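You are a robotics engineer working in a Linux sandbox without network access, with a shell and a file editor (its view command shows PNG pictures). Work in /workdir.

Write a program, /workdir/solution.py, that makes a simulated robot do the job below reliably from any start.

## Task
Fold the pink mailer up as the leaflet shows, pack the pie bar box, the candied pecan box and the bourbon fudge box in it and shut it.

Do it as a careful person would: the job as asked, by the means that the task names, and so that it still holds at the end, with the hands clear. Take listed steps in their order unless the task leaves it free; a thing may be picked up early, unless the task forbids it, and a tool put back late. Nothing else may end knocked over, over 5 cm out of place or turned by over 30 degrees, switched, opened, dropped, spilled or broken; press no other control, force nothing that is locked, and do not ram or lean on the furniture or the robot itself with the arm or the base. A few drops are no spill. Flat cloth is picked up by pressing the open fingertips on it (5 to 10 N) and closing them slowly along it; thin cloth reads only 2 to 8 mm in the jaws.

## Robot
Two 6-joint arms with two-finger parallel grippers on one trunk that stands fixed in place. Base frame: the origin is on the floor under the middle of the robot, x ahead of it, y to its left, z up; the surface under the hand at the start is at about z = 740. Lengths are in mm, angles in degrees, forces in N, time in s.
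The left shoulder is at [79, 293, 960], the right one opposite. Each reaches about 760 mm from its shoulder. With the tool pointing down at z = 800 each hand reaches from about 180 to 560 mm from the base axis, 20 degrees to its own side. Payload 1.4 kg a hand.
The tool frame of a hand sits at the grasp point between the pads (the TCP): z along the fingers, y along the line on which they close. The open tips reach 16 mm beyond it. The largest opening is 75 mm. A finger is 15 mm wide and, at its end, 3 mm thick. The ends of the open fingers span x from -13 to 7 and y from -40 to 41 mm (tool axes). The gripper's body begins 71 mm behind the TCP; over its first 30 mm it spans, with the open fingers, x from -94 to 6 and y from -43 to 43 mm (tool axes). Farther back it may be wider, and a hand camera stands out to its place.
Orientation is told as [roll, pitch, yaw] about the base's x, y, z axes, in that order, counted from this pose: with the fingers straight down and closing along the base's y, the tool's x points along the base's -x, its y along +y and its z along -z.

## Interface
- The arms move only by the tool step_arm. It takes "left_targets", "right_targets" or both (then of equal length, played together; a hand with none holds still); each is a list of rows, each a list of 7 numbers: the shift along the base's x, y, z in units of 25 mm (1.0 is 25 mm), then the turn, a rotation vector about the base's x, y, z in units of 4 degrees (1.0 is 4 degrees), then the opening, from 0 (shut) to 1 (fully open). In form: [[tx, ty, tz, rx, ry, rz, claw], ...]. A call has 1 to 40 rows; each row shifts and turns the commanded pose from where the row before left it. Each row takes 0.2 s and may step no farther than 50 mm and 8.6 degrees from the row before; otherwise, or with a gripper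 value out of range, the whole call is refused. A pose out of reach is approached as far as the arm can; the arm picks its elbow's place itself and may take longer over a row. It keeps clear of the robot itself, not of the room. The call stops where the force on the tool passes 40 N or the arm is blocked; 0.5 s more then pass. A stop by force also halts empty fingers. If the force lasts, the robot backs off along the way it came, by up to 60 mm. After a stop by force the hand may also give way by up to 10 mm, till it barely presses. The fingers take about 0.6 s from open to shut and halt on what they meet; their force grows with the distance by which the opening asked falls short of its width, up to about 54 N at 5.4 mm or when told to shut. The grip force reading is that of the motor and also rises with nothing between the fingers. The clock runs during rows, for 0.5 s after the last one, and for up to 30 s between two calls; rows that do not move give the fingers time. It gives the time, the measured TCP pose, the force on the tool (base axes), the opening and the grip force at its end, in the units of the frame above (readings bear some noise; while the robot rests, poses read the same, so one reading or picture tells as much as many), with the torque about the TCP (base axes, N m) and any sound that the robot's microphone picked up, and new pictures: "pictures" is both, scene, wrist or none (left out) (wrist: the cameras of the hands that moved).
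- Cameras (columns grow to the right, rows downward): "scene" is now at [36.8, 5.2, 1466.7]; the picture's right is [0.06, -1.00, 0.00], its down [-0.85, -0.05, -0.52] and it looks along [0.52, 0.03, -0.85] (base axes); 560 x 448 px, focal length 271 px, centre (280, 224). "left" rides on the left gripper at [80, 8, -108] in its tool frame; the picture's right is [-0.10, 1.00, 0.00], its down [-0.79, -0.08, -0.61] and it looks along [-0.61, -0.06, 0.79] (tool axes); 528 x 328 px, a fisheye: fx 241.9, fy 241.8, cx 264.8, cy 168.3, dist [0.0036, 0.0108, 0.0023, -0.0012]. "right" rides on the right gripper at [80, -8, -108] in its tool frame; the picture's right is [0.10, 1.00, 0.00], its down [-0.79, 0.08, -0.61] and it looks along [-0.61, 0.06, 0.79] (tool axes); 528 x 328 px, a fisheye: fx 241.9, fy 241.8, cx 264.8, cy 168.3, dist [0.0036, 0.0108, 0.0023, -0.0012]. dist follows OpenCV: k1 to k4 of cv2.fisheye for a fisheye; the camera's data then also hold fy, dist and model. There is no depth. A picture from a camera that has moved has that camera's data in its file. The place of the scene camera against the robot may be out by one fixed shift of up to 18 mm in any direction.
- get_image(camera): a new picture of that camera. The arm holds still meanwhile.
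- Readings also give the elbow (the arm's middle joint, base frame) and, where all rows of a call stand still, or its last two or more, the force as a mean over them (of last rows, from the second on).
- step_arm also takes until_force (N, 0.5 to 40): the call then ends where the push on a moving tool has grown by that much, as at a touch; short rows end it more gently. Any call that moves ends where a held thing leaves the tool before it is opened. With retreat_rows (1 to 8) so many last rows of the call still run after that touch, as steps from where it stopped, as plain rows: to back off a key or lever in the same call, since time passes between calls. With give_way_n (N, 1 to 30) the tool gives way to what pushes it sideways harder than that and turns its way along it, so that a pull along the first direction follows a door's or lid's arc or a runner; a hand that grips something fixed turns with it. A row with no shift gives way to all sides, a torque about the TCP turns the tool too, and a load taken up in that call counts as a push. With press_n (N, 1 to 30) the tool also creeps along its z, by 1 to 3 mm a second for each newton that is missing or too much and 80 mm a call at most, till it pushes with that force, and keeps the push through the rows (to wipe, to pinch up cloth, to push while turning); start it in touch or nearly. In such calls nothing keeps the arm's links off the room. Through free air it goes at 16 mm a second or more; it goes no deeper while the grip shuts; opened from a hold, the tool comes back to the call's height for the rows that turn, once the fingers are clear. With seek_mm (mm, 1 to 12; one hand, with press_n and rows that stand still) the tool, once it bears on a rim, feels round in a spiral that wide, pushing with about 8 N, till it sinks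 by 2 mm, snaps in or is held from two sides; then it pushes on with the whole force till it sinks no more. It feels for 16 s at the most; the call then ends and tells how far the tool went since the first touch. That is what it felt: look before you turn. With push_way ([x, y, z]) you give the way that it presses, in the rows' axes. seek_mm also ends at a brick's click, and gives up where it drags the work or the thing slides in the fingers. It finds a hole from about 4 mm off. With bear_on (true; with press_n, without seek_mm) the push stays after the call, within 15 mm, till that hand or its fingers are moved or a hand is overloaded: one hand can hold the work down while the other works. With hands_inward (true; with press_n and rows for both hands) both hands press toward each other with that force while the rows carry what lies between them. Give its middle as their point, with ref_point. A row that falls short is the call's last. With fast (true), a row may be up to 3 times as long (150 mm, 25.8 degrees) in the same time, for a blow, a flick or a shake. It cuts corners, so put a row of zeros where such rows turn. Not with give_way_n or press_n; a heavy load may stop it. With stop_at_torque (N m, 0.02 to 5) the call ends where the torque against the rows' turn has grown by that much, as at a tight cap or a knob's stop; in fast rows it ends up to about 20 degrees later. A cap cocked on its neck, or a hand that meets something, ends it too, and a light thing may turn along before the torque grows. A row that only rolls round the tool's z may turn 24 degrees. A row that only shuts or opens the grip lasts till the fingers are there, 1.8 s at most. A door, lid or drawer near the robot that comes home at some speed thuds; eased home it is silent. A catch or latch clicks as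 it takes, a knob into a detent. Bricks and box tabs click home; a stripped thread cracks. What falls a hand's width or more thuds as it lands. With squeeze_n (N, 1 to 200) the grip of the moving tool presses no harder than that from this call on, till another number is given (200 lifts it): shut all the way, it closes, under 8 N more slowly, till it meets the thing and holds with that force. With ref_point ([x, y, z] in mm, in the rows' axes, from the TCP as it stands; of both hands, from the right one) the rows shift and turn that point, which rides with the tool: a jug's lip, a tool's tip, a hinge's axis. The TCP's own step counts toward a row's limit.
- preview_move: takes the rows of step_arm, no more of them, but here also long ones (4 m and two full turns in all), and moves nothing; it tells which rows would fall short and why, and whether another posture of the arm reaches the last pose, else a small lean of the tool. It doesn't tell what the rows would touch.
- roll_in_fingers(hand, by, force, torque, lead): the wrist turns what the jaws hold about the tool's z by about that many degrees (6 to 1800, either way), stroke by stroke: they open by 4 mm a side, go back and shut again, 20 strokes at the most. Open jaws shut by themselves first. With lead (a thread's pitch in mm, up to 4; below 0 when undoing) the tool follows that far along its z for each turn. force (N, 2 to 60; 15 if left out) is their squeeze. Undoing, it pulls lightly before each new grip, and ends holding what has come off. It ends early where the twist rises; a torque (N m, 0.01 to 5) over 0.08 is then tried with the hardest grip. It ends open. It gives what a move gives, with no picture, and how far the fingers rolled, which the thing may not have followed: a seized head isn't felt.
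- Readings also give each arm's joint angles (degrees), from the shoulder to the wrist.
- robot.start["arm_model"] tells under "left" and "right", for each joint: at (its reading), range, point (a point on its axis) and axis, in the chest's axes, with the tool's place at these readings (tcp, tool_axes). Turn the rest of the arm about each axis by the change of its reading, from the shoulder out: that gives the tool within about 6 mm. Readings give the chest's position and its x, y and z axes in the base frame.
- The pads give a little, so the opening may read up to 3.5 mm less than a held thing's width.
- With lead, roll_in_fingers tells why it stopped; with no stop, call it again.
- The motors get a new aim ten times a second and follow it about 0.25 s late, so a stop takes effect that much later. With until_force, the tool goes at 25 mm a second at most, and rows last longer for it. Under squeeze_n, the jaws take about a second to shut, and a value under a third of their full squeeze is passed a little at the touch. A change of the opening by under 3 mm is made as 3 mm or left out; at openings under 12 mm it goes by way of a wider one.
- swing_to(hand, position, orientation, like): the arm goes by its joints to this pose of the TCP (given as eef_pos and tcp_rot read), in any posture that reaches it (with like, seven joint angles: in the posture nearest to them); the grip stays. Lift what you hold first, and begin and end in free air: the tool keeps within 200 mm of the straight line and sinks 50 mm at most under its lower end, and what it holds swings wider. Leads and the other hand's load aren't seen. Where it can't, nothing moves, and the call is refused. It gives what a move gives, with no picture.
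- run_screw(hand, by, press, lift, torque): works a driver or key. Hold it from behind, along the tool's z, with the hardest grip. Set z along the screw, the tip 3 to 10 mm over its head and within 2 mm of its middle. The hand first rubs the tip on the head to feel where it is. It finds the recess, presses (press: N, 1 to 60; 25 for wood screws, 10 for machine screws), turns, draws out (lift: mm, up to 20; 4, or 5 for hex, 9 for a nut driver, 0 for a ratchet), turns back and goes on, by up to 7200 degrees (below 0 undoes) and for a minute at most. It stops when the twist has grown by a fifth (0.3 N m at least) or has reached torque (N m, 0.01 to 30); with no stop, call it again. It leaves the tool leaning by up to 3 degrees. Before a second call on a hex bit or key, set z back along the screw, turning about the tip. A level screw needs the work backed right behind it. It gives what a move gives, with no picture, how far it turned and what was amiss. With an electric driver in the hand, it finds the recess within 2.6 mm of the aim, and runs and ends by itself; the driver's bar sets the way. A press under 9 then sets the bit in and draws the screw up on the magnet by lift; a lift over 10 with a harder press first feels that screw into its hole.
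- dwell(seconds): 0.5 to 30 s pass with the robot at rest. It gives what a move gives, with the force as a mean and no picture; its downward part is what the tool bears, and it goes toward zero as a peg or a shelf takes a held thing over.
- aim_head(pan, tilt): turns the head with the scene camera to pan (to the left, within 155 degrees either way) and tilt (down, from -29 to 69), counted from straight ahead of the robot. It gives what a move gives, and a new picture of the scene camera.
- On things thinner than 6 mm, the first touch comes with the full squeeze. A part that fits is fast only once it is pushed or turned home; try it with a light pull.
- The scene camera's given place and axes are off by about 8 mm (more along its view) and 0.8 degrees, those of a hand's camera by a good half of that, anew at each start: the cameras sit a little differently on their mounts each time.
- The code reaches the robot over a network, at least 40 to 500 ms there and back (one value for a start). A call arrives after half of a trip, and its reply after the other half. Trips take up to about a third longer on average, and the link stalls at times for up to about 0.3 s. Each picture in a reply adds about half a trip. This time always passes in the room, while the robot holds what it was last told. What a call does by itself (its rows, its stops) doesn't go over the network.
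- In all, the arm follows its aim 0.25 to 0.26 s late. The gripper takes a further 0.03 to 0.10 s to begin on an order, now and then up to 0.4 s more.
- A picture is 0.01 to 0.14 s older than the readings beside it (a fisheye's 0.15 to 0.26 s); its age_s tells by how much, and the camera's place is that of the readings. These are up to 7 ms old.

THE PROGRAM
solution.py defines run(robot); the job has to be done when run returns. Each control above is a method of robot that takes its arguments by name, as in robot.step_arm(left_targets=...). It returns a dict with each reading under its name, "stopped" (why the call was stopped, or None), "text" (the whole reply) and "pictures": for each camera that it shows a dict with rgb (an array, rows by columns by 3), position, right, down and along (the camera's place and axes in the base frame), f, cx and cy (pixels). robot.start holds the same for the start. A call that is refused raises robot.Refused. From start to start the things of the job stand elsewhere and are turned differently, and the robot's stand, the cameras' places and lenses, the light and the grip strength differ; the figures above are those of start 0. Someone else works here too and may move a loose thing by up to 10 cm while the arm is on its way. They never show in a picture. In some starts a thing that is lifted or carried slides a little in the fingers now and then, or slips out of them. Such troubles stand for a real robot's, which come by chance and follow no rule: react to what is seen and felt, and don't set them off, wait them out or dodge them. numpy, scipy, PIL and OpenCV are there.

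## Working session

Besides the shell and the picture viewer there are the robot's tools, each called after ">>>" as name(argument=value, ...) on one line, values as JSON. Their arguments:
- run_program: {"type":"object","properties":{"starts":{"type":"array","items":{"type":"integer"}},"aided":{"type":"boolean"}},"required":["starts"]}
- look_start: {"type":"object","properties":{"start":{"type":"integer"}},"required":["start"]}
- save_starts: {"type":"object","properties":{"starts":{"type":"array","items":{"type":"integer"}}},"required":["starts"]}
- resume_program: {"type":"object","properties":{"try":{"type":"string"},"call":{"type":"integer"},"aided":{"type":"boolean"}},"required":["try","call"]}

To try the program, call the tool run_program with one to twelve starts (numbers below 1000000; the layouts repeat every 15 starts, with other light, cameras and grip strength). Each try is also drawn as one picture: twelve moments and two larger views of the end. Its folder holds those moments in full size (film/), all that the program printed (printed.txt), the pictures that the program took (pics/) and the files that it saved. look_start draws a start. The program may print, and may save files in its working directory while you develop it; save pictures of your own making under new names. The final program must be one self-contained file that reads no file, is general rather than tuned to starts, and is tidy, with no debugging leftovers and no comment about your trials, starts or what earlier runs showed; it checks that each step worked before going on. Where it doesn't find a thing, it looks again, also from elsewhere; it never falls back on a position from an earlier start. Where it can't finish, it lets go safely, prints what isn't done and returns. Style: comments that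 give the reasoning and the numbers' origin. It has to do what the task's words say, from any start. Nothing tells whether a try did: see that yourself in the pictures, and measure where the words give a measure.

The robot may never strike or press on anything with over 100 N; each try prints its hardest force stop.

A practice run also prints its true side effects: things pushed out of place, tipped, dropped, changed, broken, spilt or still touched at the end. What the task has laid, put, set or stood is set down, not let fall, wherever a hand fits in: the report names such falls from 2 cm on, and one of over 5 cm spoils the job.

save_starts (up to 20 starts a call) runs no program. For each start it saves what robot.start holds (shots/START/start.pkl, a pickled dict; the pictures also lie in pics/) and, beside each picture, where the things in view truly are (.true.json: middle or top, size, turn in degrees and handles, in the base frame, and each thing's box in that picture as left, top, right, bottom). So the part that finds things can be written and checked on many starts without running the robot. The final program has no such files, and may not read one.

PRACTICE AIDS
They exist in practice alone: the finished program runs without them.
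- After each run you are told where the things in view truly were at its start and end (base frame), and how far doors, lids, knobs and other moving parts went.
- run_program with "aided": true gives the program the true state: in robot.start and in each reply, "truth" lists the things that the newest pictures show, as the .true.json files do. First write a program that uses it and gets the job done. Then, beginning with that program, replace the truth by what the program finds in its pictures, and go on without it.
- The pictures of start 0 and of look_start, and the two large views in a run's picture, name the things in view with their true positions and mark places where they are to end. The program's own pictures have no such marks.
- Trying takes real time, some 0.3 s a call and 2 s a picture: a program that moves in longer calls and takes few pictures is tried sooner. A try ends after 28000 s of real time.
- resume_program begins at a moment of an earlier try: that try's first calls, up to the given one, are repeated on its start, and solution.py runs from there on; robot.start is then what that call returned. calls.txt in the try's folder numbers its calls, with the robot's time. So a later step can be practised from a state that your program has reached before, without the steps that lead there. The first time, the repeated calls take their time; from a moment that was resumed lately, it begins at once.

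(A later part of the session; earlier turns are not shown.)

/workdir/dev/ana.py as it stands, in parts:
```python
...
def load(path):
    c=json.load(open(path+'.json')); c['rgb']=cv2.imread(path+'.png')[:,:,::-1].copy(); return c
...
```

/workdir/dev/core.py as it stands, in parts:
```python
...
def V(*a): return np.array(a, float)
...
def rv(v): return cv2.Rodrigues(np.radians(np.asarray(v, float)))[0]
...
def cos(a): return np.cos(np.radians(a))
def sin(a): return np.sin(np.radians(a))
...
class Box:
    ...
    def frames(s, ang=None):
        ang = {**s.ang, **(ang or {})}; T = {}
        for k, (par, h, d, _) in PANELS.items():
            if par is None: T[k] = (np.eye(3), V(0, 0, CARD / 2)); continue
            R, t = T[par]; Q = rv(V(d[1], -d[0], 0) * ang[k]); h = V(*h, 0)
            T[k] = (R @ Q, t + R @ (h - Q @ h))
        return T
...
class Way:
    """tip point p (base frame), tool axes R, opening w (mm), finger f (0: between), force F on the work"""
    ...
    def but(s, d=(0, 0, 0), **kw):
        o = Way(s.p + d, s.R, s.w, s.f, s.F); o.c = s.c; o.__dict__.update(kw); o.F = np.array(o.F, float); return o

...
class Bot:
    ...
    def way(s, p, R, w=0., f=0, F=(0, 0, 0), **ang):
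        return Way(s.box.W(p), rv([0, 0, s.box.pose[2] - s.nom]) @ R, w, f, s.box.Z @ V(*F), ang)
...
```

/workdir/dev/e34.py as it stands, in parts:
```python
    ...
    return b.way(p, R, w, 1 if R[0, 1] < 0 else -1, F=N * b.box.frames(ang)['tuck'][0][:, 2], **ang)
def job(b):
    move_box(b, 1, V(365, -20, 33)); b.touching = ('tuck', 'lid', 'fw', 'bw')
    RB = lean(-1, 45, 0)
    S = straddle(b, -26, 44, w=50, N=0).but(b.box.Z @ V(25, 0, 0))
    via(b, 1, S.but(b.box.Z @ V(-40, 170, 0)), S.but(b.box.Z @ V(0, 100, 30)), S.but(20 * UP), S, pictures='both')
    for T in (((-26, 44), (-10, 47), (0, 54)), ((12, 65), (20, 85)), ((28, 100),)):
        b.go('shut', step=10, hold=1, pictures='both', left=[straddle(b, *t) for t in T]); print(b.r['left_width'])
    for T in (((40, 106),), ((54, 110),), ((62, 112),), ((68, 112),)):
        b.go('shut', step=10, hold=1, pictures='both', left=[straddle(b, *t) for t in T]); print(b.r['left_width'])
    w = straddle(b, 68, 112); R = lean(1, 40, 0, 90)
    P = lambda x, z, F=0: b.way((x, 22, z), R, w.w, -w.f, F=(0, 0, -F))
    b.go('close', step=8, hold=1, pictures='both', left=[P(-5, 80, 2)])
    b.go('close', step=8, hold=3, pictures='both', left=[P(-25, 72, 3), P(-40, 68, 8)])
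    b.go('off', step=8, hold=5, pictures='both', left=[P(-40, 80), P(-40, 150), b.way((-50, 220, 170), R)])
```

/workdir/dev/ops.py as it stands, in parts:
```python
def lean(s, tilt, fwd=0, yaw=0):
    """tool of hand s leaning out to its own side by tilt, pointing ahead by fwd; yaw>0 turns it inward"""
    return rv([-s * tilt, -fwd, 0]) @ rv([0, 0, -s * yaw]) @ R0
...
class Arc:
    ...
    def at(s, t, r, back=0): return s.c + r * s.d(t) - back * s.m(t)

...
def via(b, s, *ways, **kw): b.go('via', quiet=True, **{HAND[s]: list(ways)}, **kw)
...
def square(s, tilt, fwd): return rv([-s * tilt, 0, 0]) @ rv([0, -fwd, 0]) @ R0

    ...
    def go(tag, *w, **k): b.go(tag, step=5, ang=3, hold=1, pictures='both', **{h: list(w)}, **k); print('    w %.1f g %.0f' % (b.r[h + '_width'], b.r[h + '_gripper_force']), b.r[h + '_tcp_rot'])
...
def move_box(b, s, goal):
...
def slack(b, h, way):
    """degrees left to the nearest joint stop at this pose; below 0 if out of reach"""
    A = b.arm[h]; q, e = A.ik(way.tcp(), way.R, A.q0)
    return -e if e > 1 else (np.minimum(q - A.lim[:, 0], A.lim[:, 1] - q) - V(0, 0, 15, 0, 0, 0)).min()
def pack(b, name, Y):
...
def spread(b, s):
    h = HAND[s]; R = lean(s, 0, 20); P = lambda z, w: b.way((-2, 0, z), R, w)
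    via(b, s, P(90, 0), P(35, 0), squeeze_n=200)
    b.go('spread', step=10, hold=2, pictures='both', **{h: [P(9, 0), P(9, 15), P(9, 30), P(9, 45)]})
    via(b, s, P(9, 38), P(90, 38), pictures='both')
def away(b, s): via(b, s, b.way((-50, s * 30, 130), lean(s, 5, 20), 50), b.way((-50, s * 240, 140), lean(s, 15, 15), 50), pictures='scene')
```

>>> resume_program(try="066_start10", call=221, aided=true)

```text
start 10: the program ran to its end; ended at 599 s after 16 calls; force stops 0; side effects: none; picture: runs/067_start10/film.png
truly, at the start (base frame, mm): pink mailer middle [403.0, 2.0, 741.0], turned -95.0 degrees; pie bar box middle [452.0, 451.0, 750.0], turned -39.0 degrees; pink mailer inside top [407.0, 2.0, 743.0], turned -95.0 degrees; candied pecan box middle [526.0, 282.0, 750.0], turned -170.0 degrees; bourbon fudge box middle [488.0, -385.0, 750.0], turned -78.0 degrees; pink mailer left front ear middle [320.0, 139.0, 741.0], turned to -0.0 degrees (shut 90.0, open 0.0); pink mailer left inner wall middle [421.0, 206.0, 741.0], turned to 0.0 degrees (shut 90.0, open 0.0); pink mailer left wall top middle [418.0, 171.0, 741.0], turned to 0.0 degrees (shut 90.0, open 0.0); pink mailer left outer wall middle [415.0, 137.0, 741.0], turned to 0.0 degrees (shut 90.0, open 0.0); pink mailer right front ear middle [297.0, -117.0, 741.0], turned to -0.0 degrees (shut 90.0, open 0.0); pink mailer front wall middle [308.0, 11.0, 741.0], turned to 0.0 degrees (shut 90.0, open 0.0); pink mailer left back ear middle [508.0, 122.0, 741.0], turned to 0.0 degrees (shut 90.0, open 0.0); pink mailer right outer wall middle [390.0, -132.0, 741.0], turned to 0.0 degrees (shut 90.0, open 0.0); pink mailer right wall top middle [387.0, -167.0, 741.0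], turned to 0.0 degrees (shut 90.0, open 0.0); pink mailer right inner wall middle [384.0, -201.0, 741.0], turned to 0.0 degrees (shut 90.0, open 0.0); pink mailer back wall middle [498.0, -7.0, 741.0], turned to -0.0 degrees (shut 90.0, open 0.0)
truly, at the end (base frame, mm): pink mailer middle [371.0, -48.0, 741.0], turned -47.0 degrees; pink mailer tuck flap middle [326.0, -89.0, 799.0], turned to 99.0 degrees (shut 90.0, open 0.0); pink mailer left wall top middle [303.0, 26.0, 805.0], turned to 81.8 degrees (shut 90.0, open 0.0); pink mailer right wall top middle [439.0, -121.0, 805.0], turned to 87.7 degrees (shut 90.0, open 0.0); pink mailer right lid wing middle [430.0, -118.0, 793.0], turned to 90.0 degrees (shut 90.0, open 0.0); pink mailer front wall middle [324.0, -91.0, 773.0], turned to 89.4 degrees (shut 90.0, open 0.0); pink mailer left lid wing middle [309.0, 14.0, 794.0], turned to 101.4 degrees (shut 90.0, open 0.0); pink mailer left outer wall middle [301.0, 28.0, 773.0], turned to 89.6 degrees (shut 90.0, open 0.0); pink mailer right outer wall middle [441.0, -124.0, 773.0], turned to 89.6 degrees (shut 90.0, open 0.0); pink mailer right inner wall middle [436.0, -119.0, 774.0], turned to 91.7 degrees (shut 90.0, open 0.0); pink mailer left inner wall middle [306.0, 23.0, 774.0], turned to 97.5 degrees (shut 90.0, open 0.0); pink mailer lid middle [372.0, -47.0, 816.0], turned to 78.3 degrees (shut 90.0, open 0.0)
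truly, parts that move: pink mailer left front ear turns from 90 (shut) to 0 (open) degrees: -0 at the start, -0 to -0 on the way, -0 at the end; pink mailer left inner wall turns from 90 (shut) to 0 (open) degrees: 0 at the start, 0 to 97.5 on the way, 97.5 at the end; pink mailer left wall top turns from 90 (shut) to 0 (open) degrees: 0 at the start, 0 to 81.8 on the way, 81.8 at the end; pink mailer left outer wall turns from 90 (shut) to 0 (open) degrees: 0 at the start, 0 to 89.6 on the way, 89.6 at the end; pink mailer right front ear turns from 90 (shut) to 0 (open) degrees: -0 at the start, -0 to -0 on the way, -0 at the end; pink mailer front wall turns from 90 (shut) to 0 (open) degrees: 0 at the start, 0 to 91.2 on the way, 89.4 at the end; pink mailer left back ear turns from 90 (shut) to 0 (open) degrees: 0 at the start, 0 to 89.6 on the way, 89.6 at the end; pink mailer right outer wall turns from 90 (shut) to 0 (open) degrees: 0 at the start, 0 to 89.6 on the way, 89.6 at the end
223 pinch l[-61,45,39]F[-3,2,0] M392,8,3 Lin=98 Lout=90 Ltop=82 Lwing=101 Rin=91 Rout=90 Rtop=88 Rwing=90 bw=90 fw=91 lid=-26
224 move l[-68,47,42]F[-2,2,-1] M369,-17,37,t1 Lin=98 Lout=90 Ltop=82 Lwing=101 Rin=91 Rout=90 Rtop=88 Rwing=90 bw=90 fw=90 lid=-25 tuck=44
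227 shut l[52,20,212]F[3,-0,2] M369,-17,37 Lbe=90 Lin=98 Lout=90 Ltop=82 Lwing=101 Rout=90 Rtop=88 Rwing=90 bw=91 lid=-6 tuck=72
52.5
228 shut l[0,20,164]F[-2,1,4] M369,-17,37 Lin=98 Lout=90 Ltop=82 Lwing=101 Rin=92 Rtop=88 Rwing=90 bw=91 fw=90 lid=24 tuck=85
61.6
229 shut l[-9,20,144]F[-1,0,3] M369,-17,37 Lin=98 Lout=90 Ltop=82 Lwing=101 Rin=92 Rout=90 Rtop=88 Rwing=90 bw=91 fw=90 lid=33 tuck=95
64.8
230 shut l[-17,19,122]F[-5,4,4] M369,-17,37 Lin=98 Lout=90 Ltop=82 Lwing=101 Rin=92 Rout=90 Rtop=88 Rwing=90 bw=91 fw=90 lid=45 tuck=101
68.2
231 shut l[-23,18,101]F[-2,1,5] M374,-16,37 Lin=98 Lout=90 Ltop=82 Lwing=101 Rout=90 Rtop=88 Rwing=90 bw=91 fw=90 lid=57 tuck=106
72.4
232 shut l[-26,19,92]F[-2,0,7] M386,-15,38 Lin=98 Lout=90 Ltop=82 Lwing=101 Rout=90 Rtop=88 Rwing=90 bw=91 fw=90 lid=63 tuck=105
72.4
233 shut l[-28,19,84]F[-4,4,12] M401,-13,39 Lin=98 Lout=90 Ltop=82 Lwing=101 Rout=90 Rtop=88 Rwing=90 bw=91 fw=90 lid=70 tuck=102
74.5
234 close l[-34,16,85]F[0,2,3] M400,-13,39 Lin=98 Lout=90 Ltop=82 Lwing=101 Rout=90 Rtop=88 Rwing=90 bw=91 fw=89 lid=78 tuck=99
235 close l[-38,18,78]F[3,8,18] M394,-24,39 Lin=98 Lout=90 Ltop=82 Lwing=101 Rout=90 Rtop=88 Rwing=90 bw=91 fw=89 lid=78 tuck=99
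237 off l[-4,224,172]F[0,-1,0] M371,-48,43 Lin=98 Lout=90 Ltop=82 Lwing=101 Rout=90 Rtop=88 Rwing=90 bw=91 fw=89 lid=78 tuck=99
```

```bash
cd /workdir; ./m.py 67 228s 231s 233s 235s 237s 228l 231l 233l 235l c=3 2>&1 | tail -2
```

```text
(no output)
```

View /workdir/tmp/a.png

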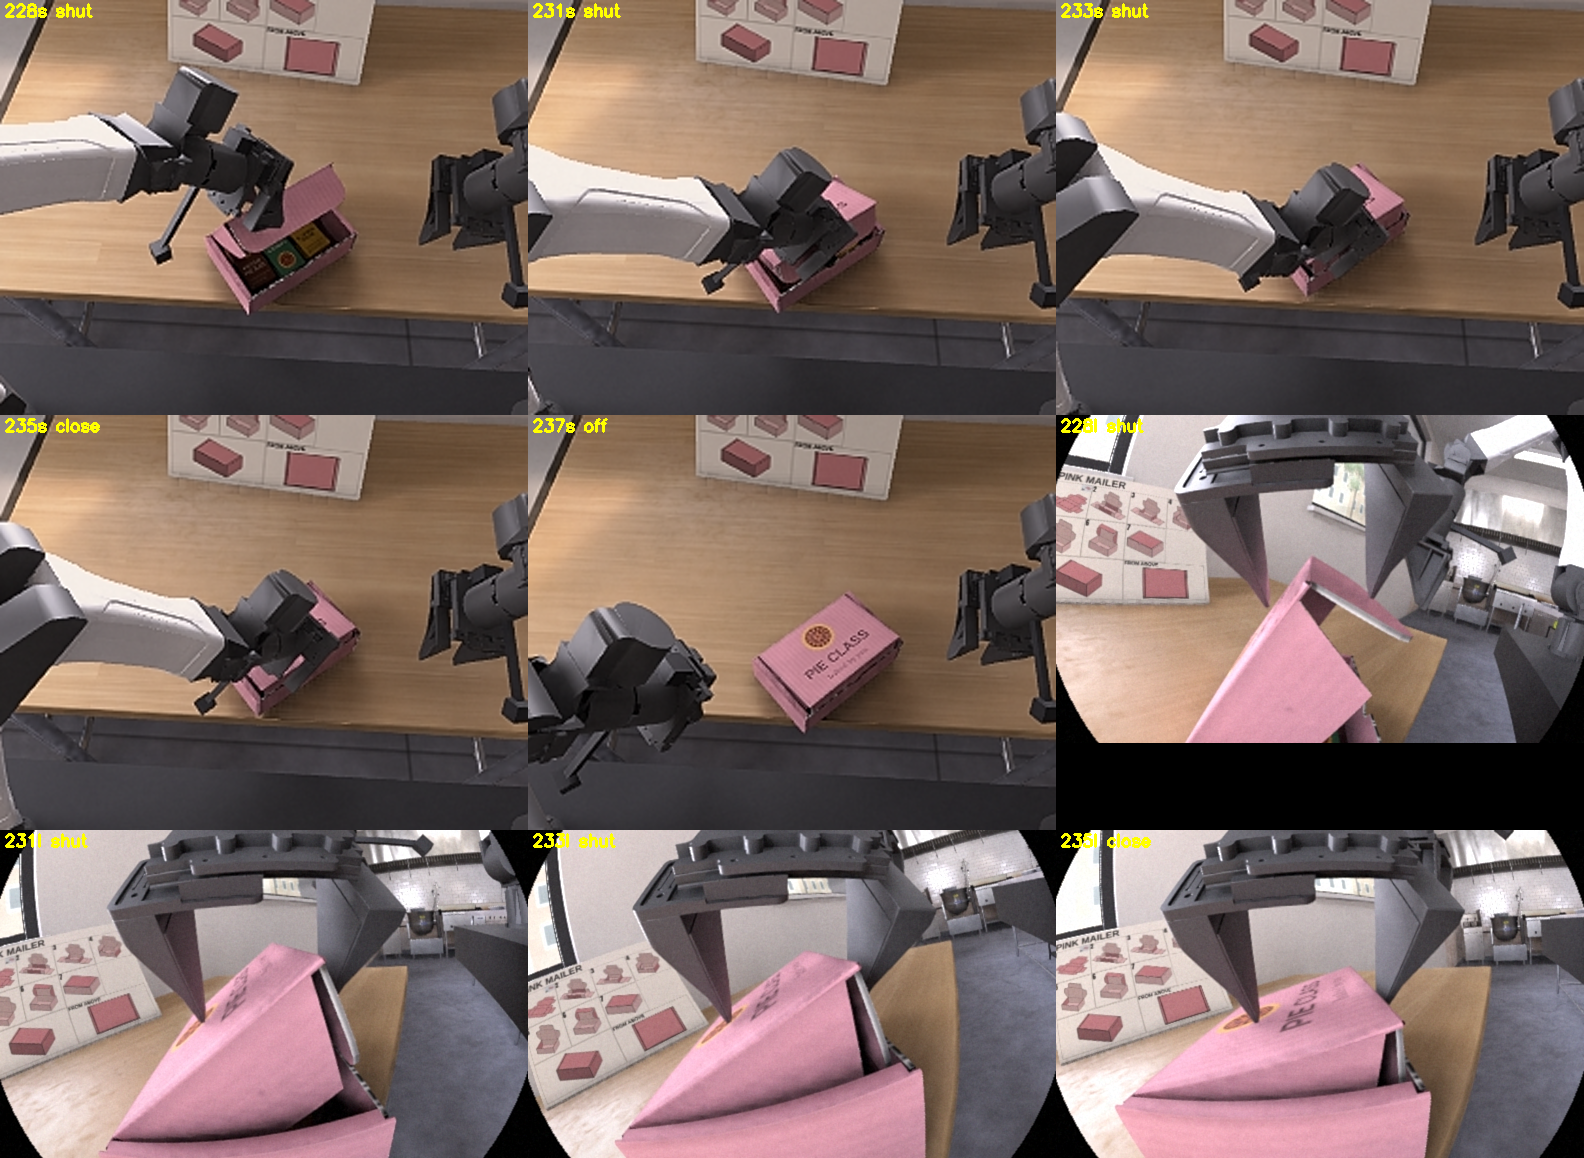

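View /workdir/runs/067_start10/film.png

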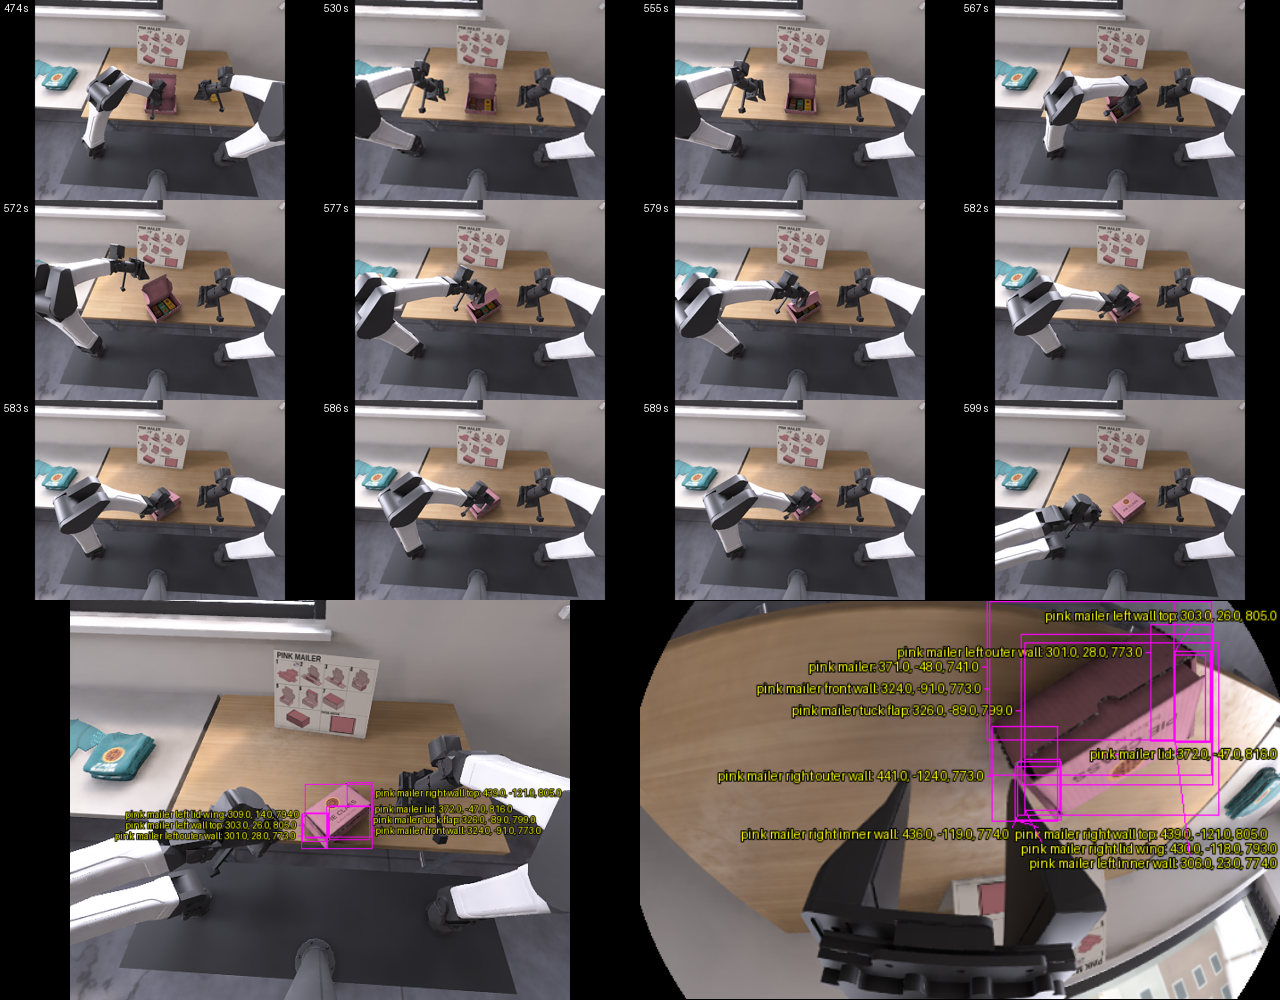

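```bash
cd /workdir
sed -i 's/P(9, 30), P(9, 45)\]/P(9, 30), P(9, 38)]/; s/via(b, s, P(9, 38), P(90, 38)/via(b, s, P(9, 33), P(90, 33)/' dev/ops.py
python3 - <<'E'
s=open('/workdir/dev/e34.py').read()
s=s.replace("def job(b):\n","""def job(b):
    b.T['candied pecan box'].update(centre=[510.5,315.5,750],yaw=177)
    spread(b, 1); away(b, 1); pack(b, 'candied pecan box', 0); away(b, 1)
""").replace("V(365, -20, 33)","V(385, -20, 33)")
s=s.replace("left=[P(-40, 80), P(-40, 150)","left=[P(-40, 75), P(-40, 150)").replace("    b.go('off'","    b.go('close', step=8, hold=3, pictures='both', left=[P(-40, 66, 14)])\n    b.go('off'")
open('/workdir/dev/e35.py','w').write(s)
E
sed -i "/b.T\['candied/d" dev/e35.py; ./mk e35 10 66 209 | grep '!'
```

```text
  ! 231 shut l body-lid 8@2; l body-tuck 8@2 /4
  ! 232 shut l body-lid 6@1; l body-tuck 6@1 /3
  ! 233 shut l body-lid 5@1; l body-tuck 5@1 /3
  ! 235 close l body-lid 6@4; l body-tuck 6@4 /8
  ! 236 close l body-lid 4@0; l body-tuck 4@0 /4
```

>>> resume_program(try="066_start10", call=209, aided=true)

```text
start 10: the program ran to its end; ended at 601 s after 29 calls; force stops 0; side effects: none; picture: runs/068_start10/film.png
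truly, at the start (base frame, mm): pink mailer middle [403.0, 2.0, 741.0], turned -95.0 degrees; pie bar box middle [452.0, 451.0, 750.0], turned -39.0 degrees; pink mailer inside top [407.0, 2.0, 743.0], turned -95.0 degrees; candied pecan box middle [526.0, 282.0, 750.0], turned -170.0 degrees; bourbon fudge box middle [488.0, -385.0, 750.0], turned -78.0 degrees; pink mailer left front ear middle [320.0, 139.0, 741.0], turned to -0.0 degrees (shut 90.0, open 0.0); pink mailer left inner wall middle [421.0, 206.0, 741.0], turned to 0.0 degrees (shut 90.0, open 0.0); pink mailer left wall top middle [418.0, 171.0, 741.0], turned to 0.0 degrees (shut 90.0, open 0.0); pink mailer left outer wall middle [415.0, 137.0, 741.0], turned to 0.0 degrees (shut 90.0, open 0.0); pink mailer right front ear middle [297.0, -117.0, 741.0], turned to -0.0 degrees (shut 90.0, open 0.0); pink mailer front wall middle [308.0, 11.0, 741.0], turned to 0.0 degrees (shut 90.0, open 0.0); pink mailer left back ear middle [508.0, 122.0, 741.0], turned to 0.0 degrees (shut 90.0, open 0.0); pink mailer right outer wall middle [390.0, -132.0, 741.0], turned to 0.0 degrees (shut 90.0, open 0.0); pink mailer right wall top middle [387.0, -167.0, 741.0], turned to 0.0 degrees (shut 90.0, open 0.0); pink mailer right inner wall middle [384.0, -201.0, 741.0], turned to 0.0 degrees (shut 90.0, open 0.0); pink mailer back wall middle [498.0, -7.0, 741.0], turned to -0.0 degrees (shut 90.0, open 0.0)
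truly, at the end (base frame, mm): pink mailer middle [411.0, -68.0, 741.0], turned -48.0 degrees; pie bar box middle [376.0, -20.0, 753.0], turned -51.0 degrees; pink mailer inside top [414.0, -65.0, 743.0], turned -48.0 degrees; candied pecan box middle [409.0, -64.0, 753.0], turned 134.0 degrees; bourbon fudge box middle [447.0, -106.0, 753.0], turned -48.0 degrees; pink mailer tuck flap middle [367.0, -107.0, 878.0], turned to 57.3 degrees (shut 90.0, open 0.0); pink mailer left lid wing middle [352.0, -3.0, 829.0], turned to 101.0 degrees (shut 90.0, open 0.0); pink mailer front wall middle [363.0, -111.0, 773.0], turned to 89.3 degrees (shut 90.0, open 0.0); pink mailer left wall top middle [344.0, 7.0, 805.0], turned to 81.9 degrees (shut 90.0, open 0.0); pink mailer right wall top middle [477.0, -143.0, 805.0], turned to 87.2 degrees (shut 90.0, open 0.0); pink mailer left outer wall middle [342.0, 9.0, 773.0], turned to 89.6 degrees (shut 90.0, open 0.0); pink mailer left inner wall middle [347.0, 4.0, 774.0], turned to 97.4 degrees (shut 90.0, open 0.0); pink mailer lid middle [422.0, -58.0, 845.0], turned to 47.8 degrees (shut 90.0, open 0.0); pink mailer right inner wall middle [475.0, -140.0, 774.0], turned to 92.2 degrees (shut 90.0, open 0.0); pink mailer right outer wall middle [480.0, -145.0, 773.0], turned to 89.6 degrees (shut 90.0, open 0.0); pink mailer back wall middle [458.0, -26.0, 773.0], turned to 91.2 degrees (shut 90.0, open 0.0)
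truly, parts that move: pink mailer left front ear turns from 90 (shut) to 0 (open) degrees: -0 at the start, -0 to -0 on the way, -0 at the end; pink mailer left inner wall turns from 90 (shut) to 0 (open) degrees: 0 at the start, 0 to 97.5 on the way, 97.4 at the end; pink mailer left wall top turns from 90 (shut) to 0 (open) degrees: 0 at the start, 0 to 81.9 on the way, 81.9 at the end; pink mailer left outer wall turns from 90 (shut) to 0 (open) degrees: 0 at the start, 0 to 89.6 on the way, 89.6 at the end; pink mailer right front ear turns from 90 (shut) to 0 (open) degrees: -0 at the start, -0 to -0 on the way, -0 at the end; pink mailer front wall turns from 90 (shut) to 0 (open) degrees: 0 at the start, 0 to 91.2 on the way, 89.3 at the end; pink mailer left back ear turns from 90 (shut) to 0 (open) degrees: 0 at the start, 0 to 89.6 on the way, 89.6 at the end; pink mailer right outer wall turns from 90 (shut) to 0 (open) degrees: 0 at the start, 0 to 89.6 on the way, 89.6 at the end
390,6,-1 Lin=98 Ltop=82 Lwing=101 Rin=91 Rout=90 Rtop=88 Rwing=90 bw=90 fw=90 lid=-27 tuck=44
    w 45.5 g 14
217 carry l[-10,1,81]F[-2,2,-1] M390,6,-1 Lin=98 Lout=90 Ltop=82 Lwing=101 Rin=91 Rout=90 Rtop=88 Rwing=90 bw=90 fw=90 lid=-27
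218 lower l[-9,-1,15]F[-1,0,12] M390,6,-1 Lin=98 Lout=90 Ltop=82 Lwing=101 Rin=91 Rout=90 Rtop=88 Rwing=90 bw=90 fw=90 lid=-27 tuck=44
219 open l[-10,-1,12]F[-2,1,1] M390,6,-1 Lin=98 Lout=90 Ltop=82 Lwing=101 Rin=91 Rout=90 Rtop=88 Rwing=90 bw=90 fw=90 lid=-27 tuck=44
220 out l[-18,-1,89]F[-1,1,-2] M390,6,-1 Lin=98 Lout=90 Ltop=82 Lwing=101 Rin=91 Rout=90 Rtop=88 Rwing=90 bw=90 fw=90 lid=-27
    [('pie b', array([ 5., 60., 13.]), -94.0, 0), ('candi', array([ 1.,  4., 13.]), 91.0, 0), ('bourb', array([  4., -51.,  13.]), -90.0, 0)]
223 pinch l[-61,45,39]F[2,-3,1] M392,8,3 Lin=98 Lout=90 Ltop=82 Lwing=101 Rin=91 Rout=90 Rtop=88 Rwing=90 bw=90 fw=91 lid=-26
224 move l[-69,46,42]F[-2,2,0] M389,-16,36,t1 Lin=98 Lout=90 Ltop=82 Lwing=101 Rin=91 Rout=90 Rtop=88 Rwing=90 bw=90 fw=91 lid=-26
227 shut l[53,21,212]F[-0,0,-0] M389,-17,37 Lbe=90 Lin=98 Lout=90 Ltop=82 Lwing=101 Rtop=88 Rwing=90 bw=91 fw=91 lid=-7 tuck=72
52.5
228 shut l[2,21,166]F[0,0,4] M389,-17,37 Lin=98 Lout=90 Ltop=82 Lwing=101 Rin=92 Rtop=88 Rwing=90 bw=91 fw=91 lid=23 tuck=84
61.6
229 shut l[-8,20,144]F[-0,-0,3] M389,-17,37 Lin=98 Lout=90 Ltop=82 Lwing=101 Rin=92 Rout=90 Rtop=88 Rwing=90 bw=91 fw=91 lid=32 tuck=96
64.8
230 shut l[-16,19,123]F[-3,0,5] M389,-17,37 Lin=98 Lout=90 Ltop=82 Lwing=101 Rin=92 Rout=90 Rtop=88 Rwing=90 bw=91 fw=91 lid=44 tuck=102
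68.2
231 shut l[-23,18,103]F[-1,-1,5] M394,-16,37 Lin=98 Lout=90 Ltop=82 Lwing=101 Rout=90 Rtop=88 Rwing=90 bw=91 fw=91 lid=56 tuck=104
72.4
232 shut l[-27,19,92]F[-3,2,9] M406,-14,38 Lin=98 Lout=90 Ltop=82 Lwing=101 Rout=90 Rtop=88 Rwing=90 bw=91 fw=91 lid=62 tuck=102
74.9
233 shut l[-27,19,90]F[-6,3,10] M424,-20,38 Lin=98 Lout=90 Ltop=82 Lwing=101 Rout=90 Rtop=88 Rwing=90 bw=91 fw=91 lid=63 tuck=104
74.9
234 close l[-30,16,96]F[-5,6,17] M430,-24,39 Lin=97 Lout=90 Ltop=82 Lwing=101 Rout=90 Rtop=87 Rwing=90 bw=91 fw=88 lid=64 tuck=96
235 close l[-46,24,82]F[3,3,14] M429,-46,40 Lin=97 Lout=90 Ltop=82 Lwing=106 Rout=90 Rtop=87 Rwing=90 bw=91 fw=89 lid=79 tuck=59
236 close l[-47,23,72]F[1,9,24] M429,-46,40 Lin=97 Lout=90 Ltop=82 Lwing=108 Rout=90 Rtop=87 Rwing=90 bw=91 fw=89 lid=80 tuck=67
238 off l[-16,225,171]F[-1,1,-2] M411,-68,42 Lin=97 Lout=90 Ltop=82 Lwing=101 Rout=90 Rtop=87 Rwing=90 bw=91 fw=89 lid=48 tuck=57
```

```bash
cd /workdir; cat > tmp/s1.py <<'E'
import pickle,json,itertools
src=open('dev/core.py').read()+open('dev/ops.py').read()
exec(src)
st=pickle.load(open('shots/10/start.pkl','rb'))
class Fake: start=st
b=Bot(Fake())
def strad(b,s,lam,t,phi,fwd,r=47,Y=0):
    R=rv([0,0,90])@square(1,phi,fwd)
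    return b.way(b.box.at('tuck',251+r,Y,-2.5,lid=lam,tuck=t),R,60,1)
for pose in ((390,30,-90),(390,70,-90),(390,30,-75)):
    b.box.pose=V(*pose); print(pose)
    for fwd in (10,25):
      for l,t in ((-26,44),(20,85),(40,106),(66,110)):
        print('  ',fwd,l,t,np.round([slack(b,'left',strad(b,1,l,t,p,fwd)) for p in (0,10,20,30,40,50)]))
E
python3 tmp/s1.py
```

```text
(390, 30, -90)
   10 -26 44 [-124.  -88.  -54.  -23.   20.   40.]
   10 20 85 [-92. -58. -25.  15.  43.  56.]
   10 40 106 [-61. -30.   8.  41.  58.  59.]
   10 66 110 [-25.  10.  37.  53.  66.  59.]
   25 -26 44 [-95. -58. -24.  21.  44.  47.]
   25 20 85 [-65. -30.  15.  44.  55.  51.]
   25 40 106 [-30.  12.  43.  60.  57.  53.]
   25 66 110 [19. 40. 56. 63. 57. 48.]
(390, 70, -90)
   10 -26 44 [-92. -58. -25.  20.  43.  48.]
   10 20 85 [-62. -30.   3.  40.  57.  58.]
   10 40 106 [-33.  -3.  37.  54.  65.  60.]
   10 66 110 [-3. 27. 42. 56. 64. 55.]
   25 -26 44 [-60. -22.  21.  45.  52.  51.]
   25 20 85 [-33.   7.  42.  59.  57.  53.]
   25 40 106 [ 5. 39. 56. 62. 59. 49.]
   25 66 110 [32. 47. 61. 59. 49. 40.]
(390, 30, -75)
   10 -26 44 [-157. -120.  -80.  -44.  -14.   28.]
   10 20 85 [-124.  -86.  -48.  -12.   34.   47.]
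   10 40 106 [-87. -51. -14.  33.  52.  49.]
   10 66 110 [-39. -12.  34.  54.  54.  52.]
   25 -26 44 [-136.  -97.  -60.  -24.   21.   41.]
   25 20 85 [-96. -65. -26.  23.  46.  44.]
   25 40 106 [-55. -27.  22.  49.  48.  45.]
   25 66 110 [-22.  26.  49.  52.  50.  47.]
```

```bash
cd /workdir; cat >> dev/ops.py <<'E'

def straddle(b, lam, t, r=47, Y=20, N=1.5):
    ang = dict(lid=lam, tuck=t); phi = np.interp(lam, [-27, 20, 66], [34, 26, 18]); R = rv([0, 0, 90]) @ square(1, phi, 25)
    p = b.box.at('tuck', 251 + r, Y, -2.5, **ang); n = b.box.frames(ang)['lid'][0][:, 2]; d = V(cos(phi), 0, sin(phi))
    w = np.clip((b.box.at('lid', 200, Y, -5.5, **ang) - p) @ n / (d @ n), 40, 75)
    return b.way(p, R, w, 1, F=N * b.box.frames(ang)['tuck'][0][:, 2], **ang)
def shut(b):
    via(b, 1, Way((350, 380, 950), lean(1, 10, 15), 50))
    move_box(b, -1, V(385, 50, -87)); b.touching = ('tuck', 'lid', 'fw', 'bw')
    RB = rv([0, 0, 90]) @ lean(-1, 58, 15)
    via(b, -1, Way((340, 100, 910), lean(-1, 25, 10)), Way((340, 50, 995), lean(-1, 55, 10)), Way((340, -130, 995), lean(-1, 55, 10)), b.way((210, 20, 150), RB), b.way((130, 20, 50), RB), b.way((67, 20, 40), RB), pictures='both')
    S = straddle(b, -26, 44, N=0).but(b.box.Z @ V(25, 0, 0))
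    via(b, 1, S.but(b.box.Z @ V(-150, 0, 30)), S.but(b.box.Z @ V(-20, 0, 35)), S, pictures='both')
    for T in (((-26, 44), (-10, 55), (0, 66)), ((12, 78), (20, 88)), ((28, 98), (40, 105)), ((54, 109),), ((62, 110),), ((68, 110),)):
        b.go('shut', step=10, hold=1, pictures='both', left=[straddle(b, *t) for t in T]); print(b.r['left_width'])
    w = straddle(b, 68, 110); R = rv([0, 0, 90]) @ square(1, 0, 25)
    P = lambda x, z, F=0: b.way((x, 20, z), R, w.w, -1, F=(0, 0, -F))
    b.go('close', step=8, hold=1, pictures='both', left=[P(-5, 80, 2)])
    b.go('close', step=8, hold=3, pictures='both', left=[P(-25, 72, 3), P(-40, 68, 10)])
    b.go('off', step=8, hold=15, pictures='both', left=[P(-40, 75), P(-40, 110)], right=b.way((120, 20, 60), RB))
E
sed -i 's/P = lambda z, w: b.way((-2, 0, z), R, w)/P = lambda z, w: b.way((-2, -4, z), R, w)/' dev/ops.py
cat > dev/e36.py <<'E'
def job(b):
    spread(b, 1); away(b, 1); pack(b, 'candied pecan box', -6); away(b, 1); shut(b)
E
./mk e36 10 66 209 | grep '!'
```

```text
(no output)
```

>>> resume_program(try="066_start10", call=209, aided=true)

```text
start 10: the program ran to its end; ended at 606 s after 28 calls; force stops 0; side effects: pie box flap is still touched; picture: runs/069_start10/film.png
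truly, at the start (base frame, mm): pink mailer middle [403.0, 2.0, 741.0], turned -95.0 degrees; pie bar box middle [452.0, 451.0, 750.0], turned -39.0 degrees; pink mailer inside top [407.0, 2.0, 743.0], turned -95.0 degrees; candied pecan box middle [526.0, 282.0, 750.0], turned -170.0 degrees; bourbon fudge box middle [488.0, -385.0, 750.0], turned -78.0 degrees; pink mailer left front ear middle [320.0, 139.0, 741.0], turned to -0.0 degrees (shut 90.0, open 0.0); pink mailer left inner wall middle [421.0, 206.0, 741.0], turned to 0.0 degrees (shut 90.0, open 0.0); pink mailer left wall top middle [418.0, 171.0, 741.0], turned to 0.0 degrees (shut 90.0, open 0.0); pink mailer left outer wall middle [415.0, 137.0, 741.0], turned to 0.0 degrees (shut 90.0, open 0.0); pink mailer right front ear middle [297.0, -117.0, 741.0], turned to -0.0 degrees (shut 90.0, open 0.0); pink mailer front wall middle [308.0, 11.0, 741.0], turned to 0.0 degrees (shut 90.0, open 0.0); pink mailer left back ear middle [508.0, 122.0, 741.0], turned to 0.0 degrees (shut 90.0, open 0.0); pink mailer right outer wall middle [390.0, -132.0, 741.0], turned to 0.0 degrees (shut 90.0, open 0.0); pink mailer right wall top middle [387.0, -167.0, 741.0], turned to 0.0 degrees (shut 90.0, open 0.0); pink mailer right inner wall middle [384.0, -201.0, 741.0], turned to 0.0 degrees (shut 90.0, open 0.0); pink mailer back wall middle [498.0, -7.0, 741.0], turned to -0.0 degrees (shut 90.0, open 0.0)
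truly, at the end (base frame, mm): pink mailer middle [396.0, 80.0, 741.0], turned -172.0 degrees; bourbon fudge box middle [344.0, 66.0, 753.0], turned -171.0 degrees; pink mailer tuck flap middle [385.0, 155.0, 848.0], turned to 48.7 degrees (shut 90.0, open 0.0); pink mailer lid middle [397.0, 74.0, 832.0], turned to 62.9 degrees (shut 90.0, open 0.0); pink mailer front wall middle [387.0, 143.0, 773.0], turned to 90.9 degrees (shut 90.0, open 0.0); pink mailer back wall middle [404.0, 18.0, 773.0], turned to 91.2 degrees (shut 90.0, open 0.0); pink mailer right lid wing middle [304.0, 72.0, 811.0], turned to 90.0 degrees (shut 90.0, open 0.0); pink mailer left outer wall middle [498.0, 95.0, 773.0], turned to 89.6 degrees (shut 90.0, open 0.0); pink mailer right wall top middle [296.0, 66.0, 805.0], turned to 87.6 degrees (shut 90.0, open 0.0); pink mailer right front ear middle [292.0, 101.0, 771.0], turned to 89.6 degrees (shut 90.0, open 0.0); pink mailer right inner wall middle [300.0, 67.0, 774.0], turned to 91.7 degrees (shut 90.0, open 0.0); pink mailer right outer wall middle [293.0, 66.0, 773.0], turned to 89.6 degrees (shut 90.0, open 0.0); pink mailer right back ear middle [301.0, 32.0, 771.0], turned to 89.6 degrees (shut 90.0, open 0.0)
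truly, parts that move: pink mailer left front ear turns from 90 (shut) to 0 (open) degrees: -0 at the start, -0 to 89.6 on the way, 89.6 at the end; pink mailer left inner wall turns from 90 (shut) to 0 (open) degrees: 0 at the start, 0 to 97.5 on the way, 97.5 at the end; pink mailer left wall top turns from 90 (shut) to 0 (open) degrees: 0 at the start, 0 to 81.8 on the way, 81.8 at the end; pink mailer left outer wall turns from 90 (shut) to 0 (open) degrees: 0 at the start, 0 to 89.6 on the way, 89.6 at the end; pink mailer right front ear turns from 90 (shut) to 0 (open) degrees: -0 at the start, -0 to 89.6 on the way, 89.6 at the end; pink mailer front wall turns from 90 (shut) to 0 (open) degrees: 0 at the start, 0 to 91.2 on the way, 90.9 at the end; pink mailer left back ear turns from 90 (shut) to 0 (open) degrees: 0 at the start, 0 to 0 on the way, 0 at the end; pink mailer right outer wall turns from 90 (shut) to 0 (open) degrees: 0 at the start, 0 to 89.6 on the way, 89.6 at the end
211 spread l[-3,-6,9]F[-1,1,1] M390,6,-1 Lin=98 Lout=90 Ltop=82 Lwing=101 Rin=91 Rout=90 Rtop=88 Rwing=90 bw=90 fw=90 lid=-27
    candied pecan box 12.3 27
215 down l[114,299,11]F[1,0,1] M390,6,-1 Lin=98 Lout=90 Ltop=82 Lwing=101 Rin=91 Rout=90 Rtop=88 Rwing=90 bw=90 fw=90 lid=-27
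216 grip l[114,300,10]F[-1,-0,0] M390,6,-1 Lin=98 Lout=90 Ltop=82 Lwing=101 Rin=91 Rout=90 Rtop=88 Rwing=90 bw=90 fw=90 lid=-27
    w 45.8 g 14
217 carry l[-10,-5,81]F[-2,1,-0] M390,6,-1 Lin=98 Lout=90 Ltop=82 Lwing=101 Rin=91 Rout=90 Rtop=88 Rwing=90 bw=90 fw=90 lid=-27
218 lower l[-11,-5,22]F[-7,7,28] M390,6,-1 Lin=98 Lout=90 Ltop=82 Lwing=101 Rin=91 Rout=90 Rtop=88 Rwing=90 bw=90 fw=90 lid=-27
219 open l[-9,-6,23]F[-7,6,29] M390,6,-1 Lin=98 Lout=90 Ltop=82 Lwing=101 Rin=91 Rout=90 Rtop=88 Rwing=90 bw=90 fw=90 lid=-27
220 out l[-19,-6,89]F[0,0,-3] M390,6,-1 Lin=98 Lout=90 Ltop=82 Lwing=101 Rin=91 Rout=90 Rtop=88 Rwing=90 bw=90 fw=90 lid=-27
    [('pie b', array([ 4., 50., 13.]), -92.0, 0), ('candi', array([ 1., -1., 13.]), 89.0, 0), ('bourb', array([  6., -52.,  13.]), -91.0, 0)]
224 pinch r[-67,-47,37]F[1,3,3] M389,6,-1 Lin=98 Lout=90 Ltop=82 Lwing=101 Rin=91 Rout=90 Rtop=88 Rwing=90 bw=90 fw=90 lid=-26
225 move r[-75,-58,39]F[-2,-5,-0] M396,43,-85 Lin=98 Lout=90 Ltop=82 Lwing=101 Rin=91 Rout=90 Rtop=88 Rwing=90 bw=90 fw=89 lid=-26
229 shut l[47,19,221]F[2,-2,2] M396,43,-85 Lfe=90 Lin=98 Ltop=82 Rbe=90 Rin=92 Rout=90 Rtop=88 Rwing=90 bw=91 lid=5 tuck=64
53.9
230 shut l[-2,19,179]F[2,-0,4] M396,43,-85 Rbe=90 Rfe=90 Rin=92 Rout=90 Rtop=88 Rwing=90 bw=91 fw=89 lid=29 tuck=84
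53.9
231 shut l[-25,16,132]F[-1,2,5] M398,38,-86 Rbe=90 Rfe=90 Rin=92 Rout=90 Rtop=88 Rwing=90 bw=91 fw=89 lid=51 tuck=95
53.9
232 shut l[-29,17,100]F[-2,4,1] M398,37,-86 Rbe=90 Rfe=90 Rin=92 Rout=90 Rtop=88 Rwing=90 bw=91 fw=89 lid=65 tuck=96
62.3
233 shut l[-28,18,83]F[-3,4,3] M398,36,-86 Rbe=90 Rfe=90 Rin=92 Rout=90 Rtop=88 Rwing=90 bw=91 fw=91 lid=71 tuck=92
70.7
234 shut l[-27,18,73]F[-3,6,6] M399,35,-86 Rbe=90 Rfe=90 Rin=92 Rout=90 Rtop=88 Rwing=90 bw=91 fw=91 lid=76 tuck=88
74.9
235 close l[-34,20,81]F[2,-2,2] M399,35,-86 Rbe=90 Rfe=90 Rin=92 Rout=90 Rtop=88 Rwing=90 bw=91 fw=91 lid=77 tuck=64
236 close l[-39,19,67]F[0,-5,8] M399,58,-84 Ltop=82 Rbe=90 Rfe=90 Rin=92 Rout=90 Rtop=88 Rwing=90 bw=91 fw=91 lid=86 tuck=49
237 off l[-52,20,109]F[-0,-1,-2] r[144,13,55]F[-0,1,-2] M396,80,-82 Lout=90 Rbe=90 Rfe=90 Rin=92 Rout=90 Rtop=88 Rwing=90 bw=91 fw=91 lid=63 tuck=49
```

```bash
cd /workdir; ./m.py 69 229l 230l 231l 232l 233l 234l 231s 233s 218l c=3 2>&1 | tail -2
```

```text
(no output)
```

View /workdir/tmp/a.png

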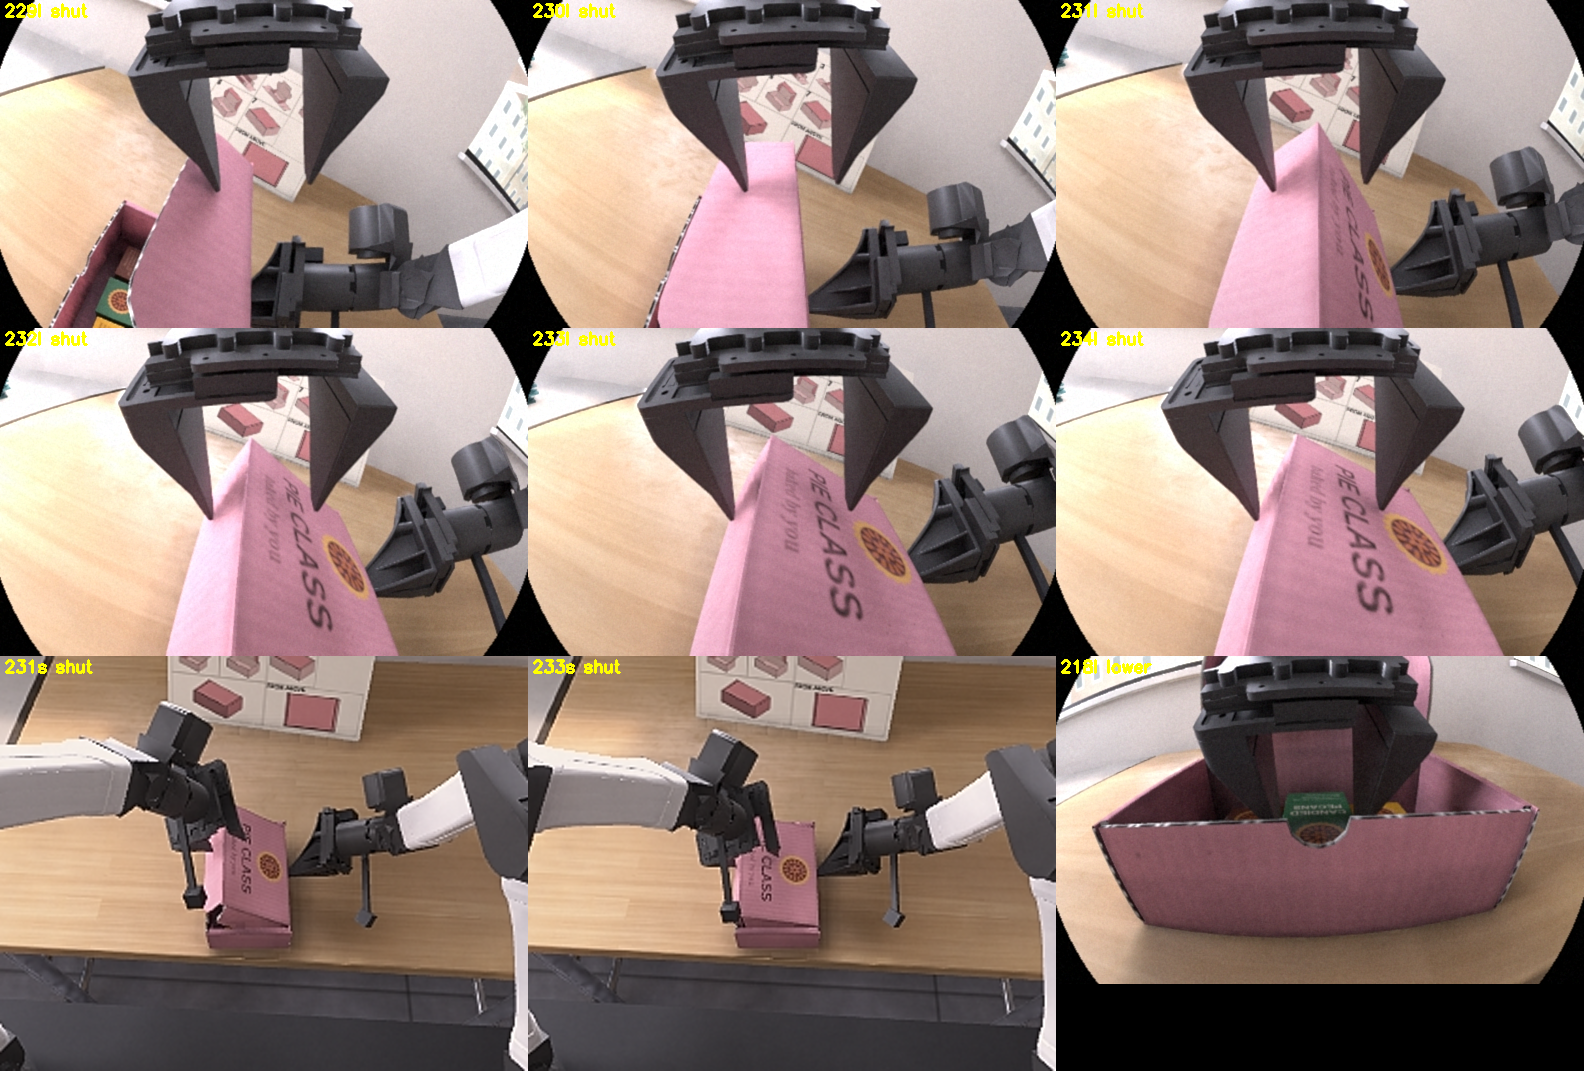

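```bash
cd /workdir
python3 - <<'E'
s=open('/workdir/dev/ops.py').read()
s=s.replace("b.way((67, 20, 40), RB), pictures='both')","b.way((75, 20, 40), RB)); b.go('backstop', step=8, hold=1, right=b.way((56, 20, 40), RB), pictures='both')")
s=s.replace("for T in (((-26, 44), (-10, 55), (0, 66)), ((12, 78), (20, 88)), ((28, 98), (40, 105)), ((54, 109),), ((62, 110),), ((68, 110),)):","for T in (((-26, 44), (-10, 50), (0, 60)), ((12, 75), (20, 88)), ((28, 104, 47, 20, 2.5), (40, 114, 44, 20, 3)), ((54, 116, 42, 20, 3),), ((62, 116, 40, 20, 3),), ((71, 114, 38, 20, 3),)):")
s=s.replace("w = straddle(b, 68, 110)","w = straddle(b, 71, 114, 38)")
s=s.replace("b.go('close', step=8, hold=1, pictures='both', left=[P(-5, 80, 2)])","b.go('close', step=8, hold=1, pictures='both', left=[P(-12, 80, 2)])")
s=s.replace("left=[P(-40, 75), P(-40, 110)]","left=[P(-40, 75), P(-40, 150)]")
open('/workdir/dev/ops.py','w').write(s)
E
echo "def job(b): shut(b)" > dev/e37.py; ./mk e37 10 69 221 | grep '!'
```

```text
  ! 228 backstop r body-lid 4@2; r body-Lwing 5@2 /4
```

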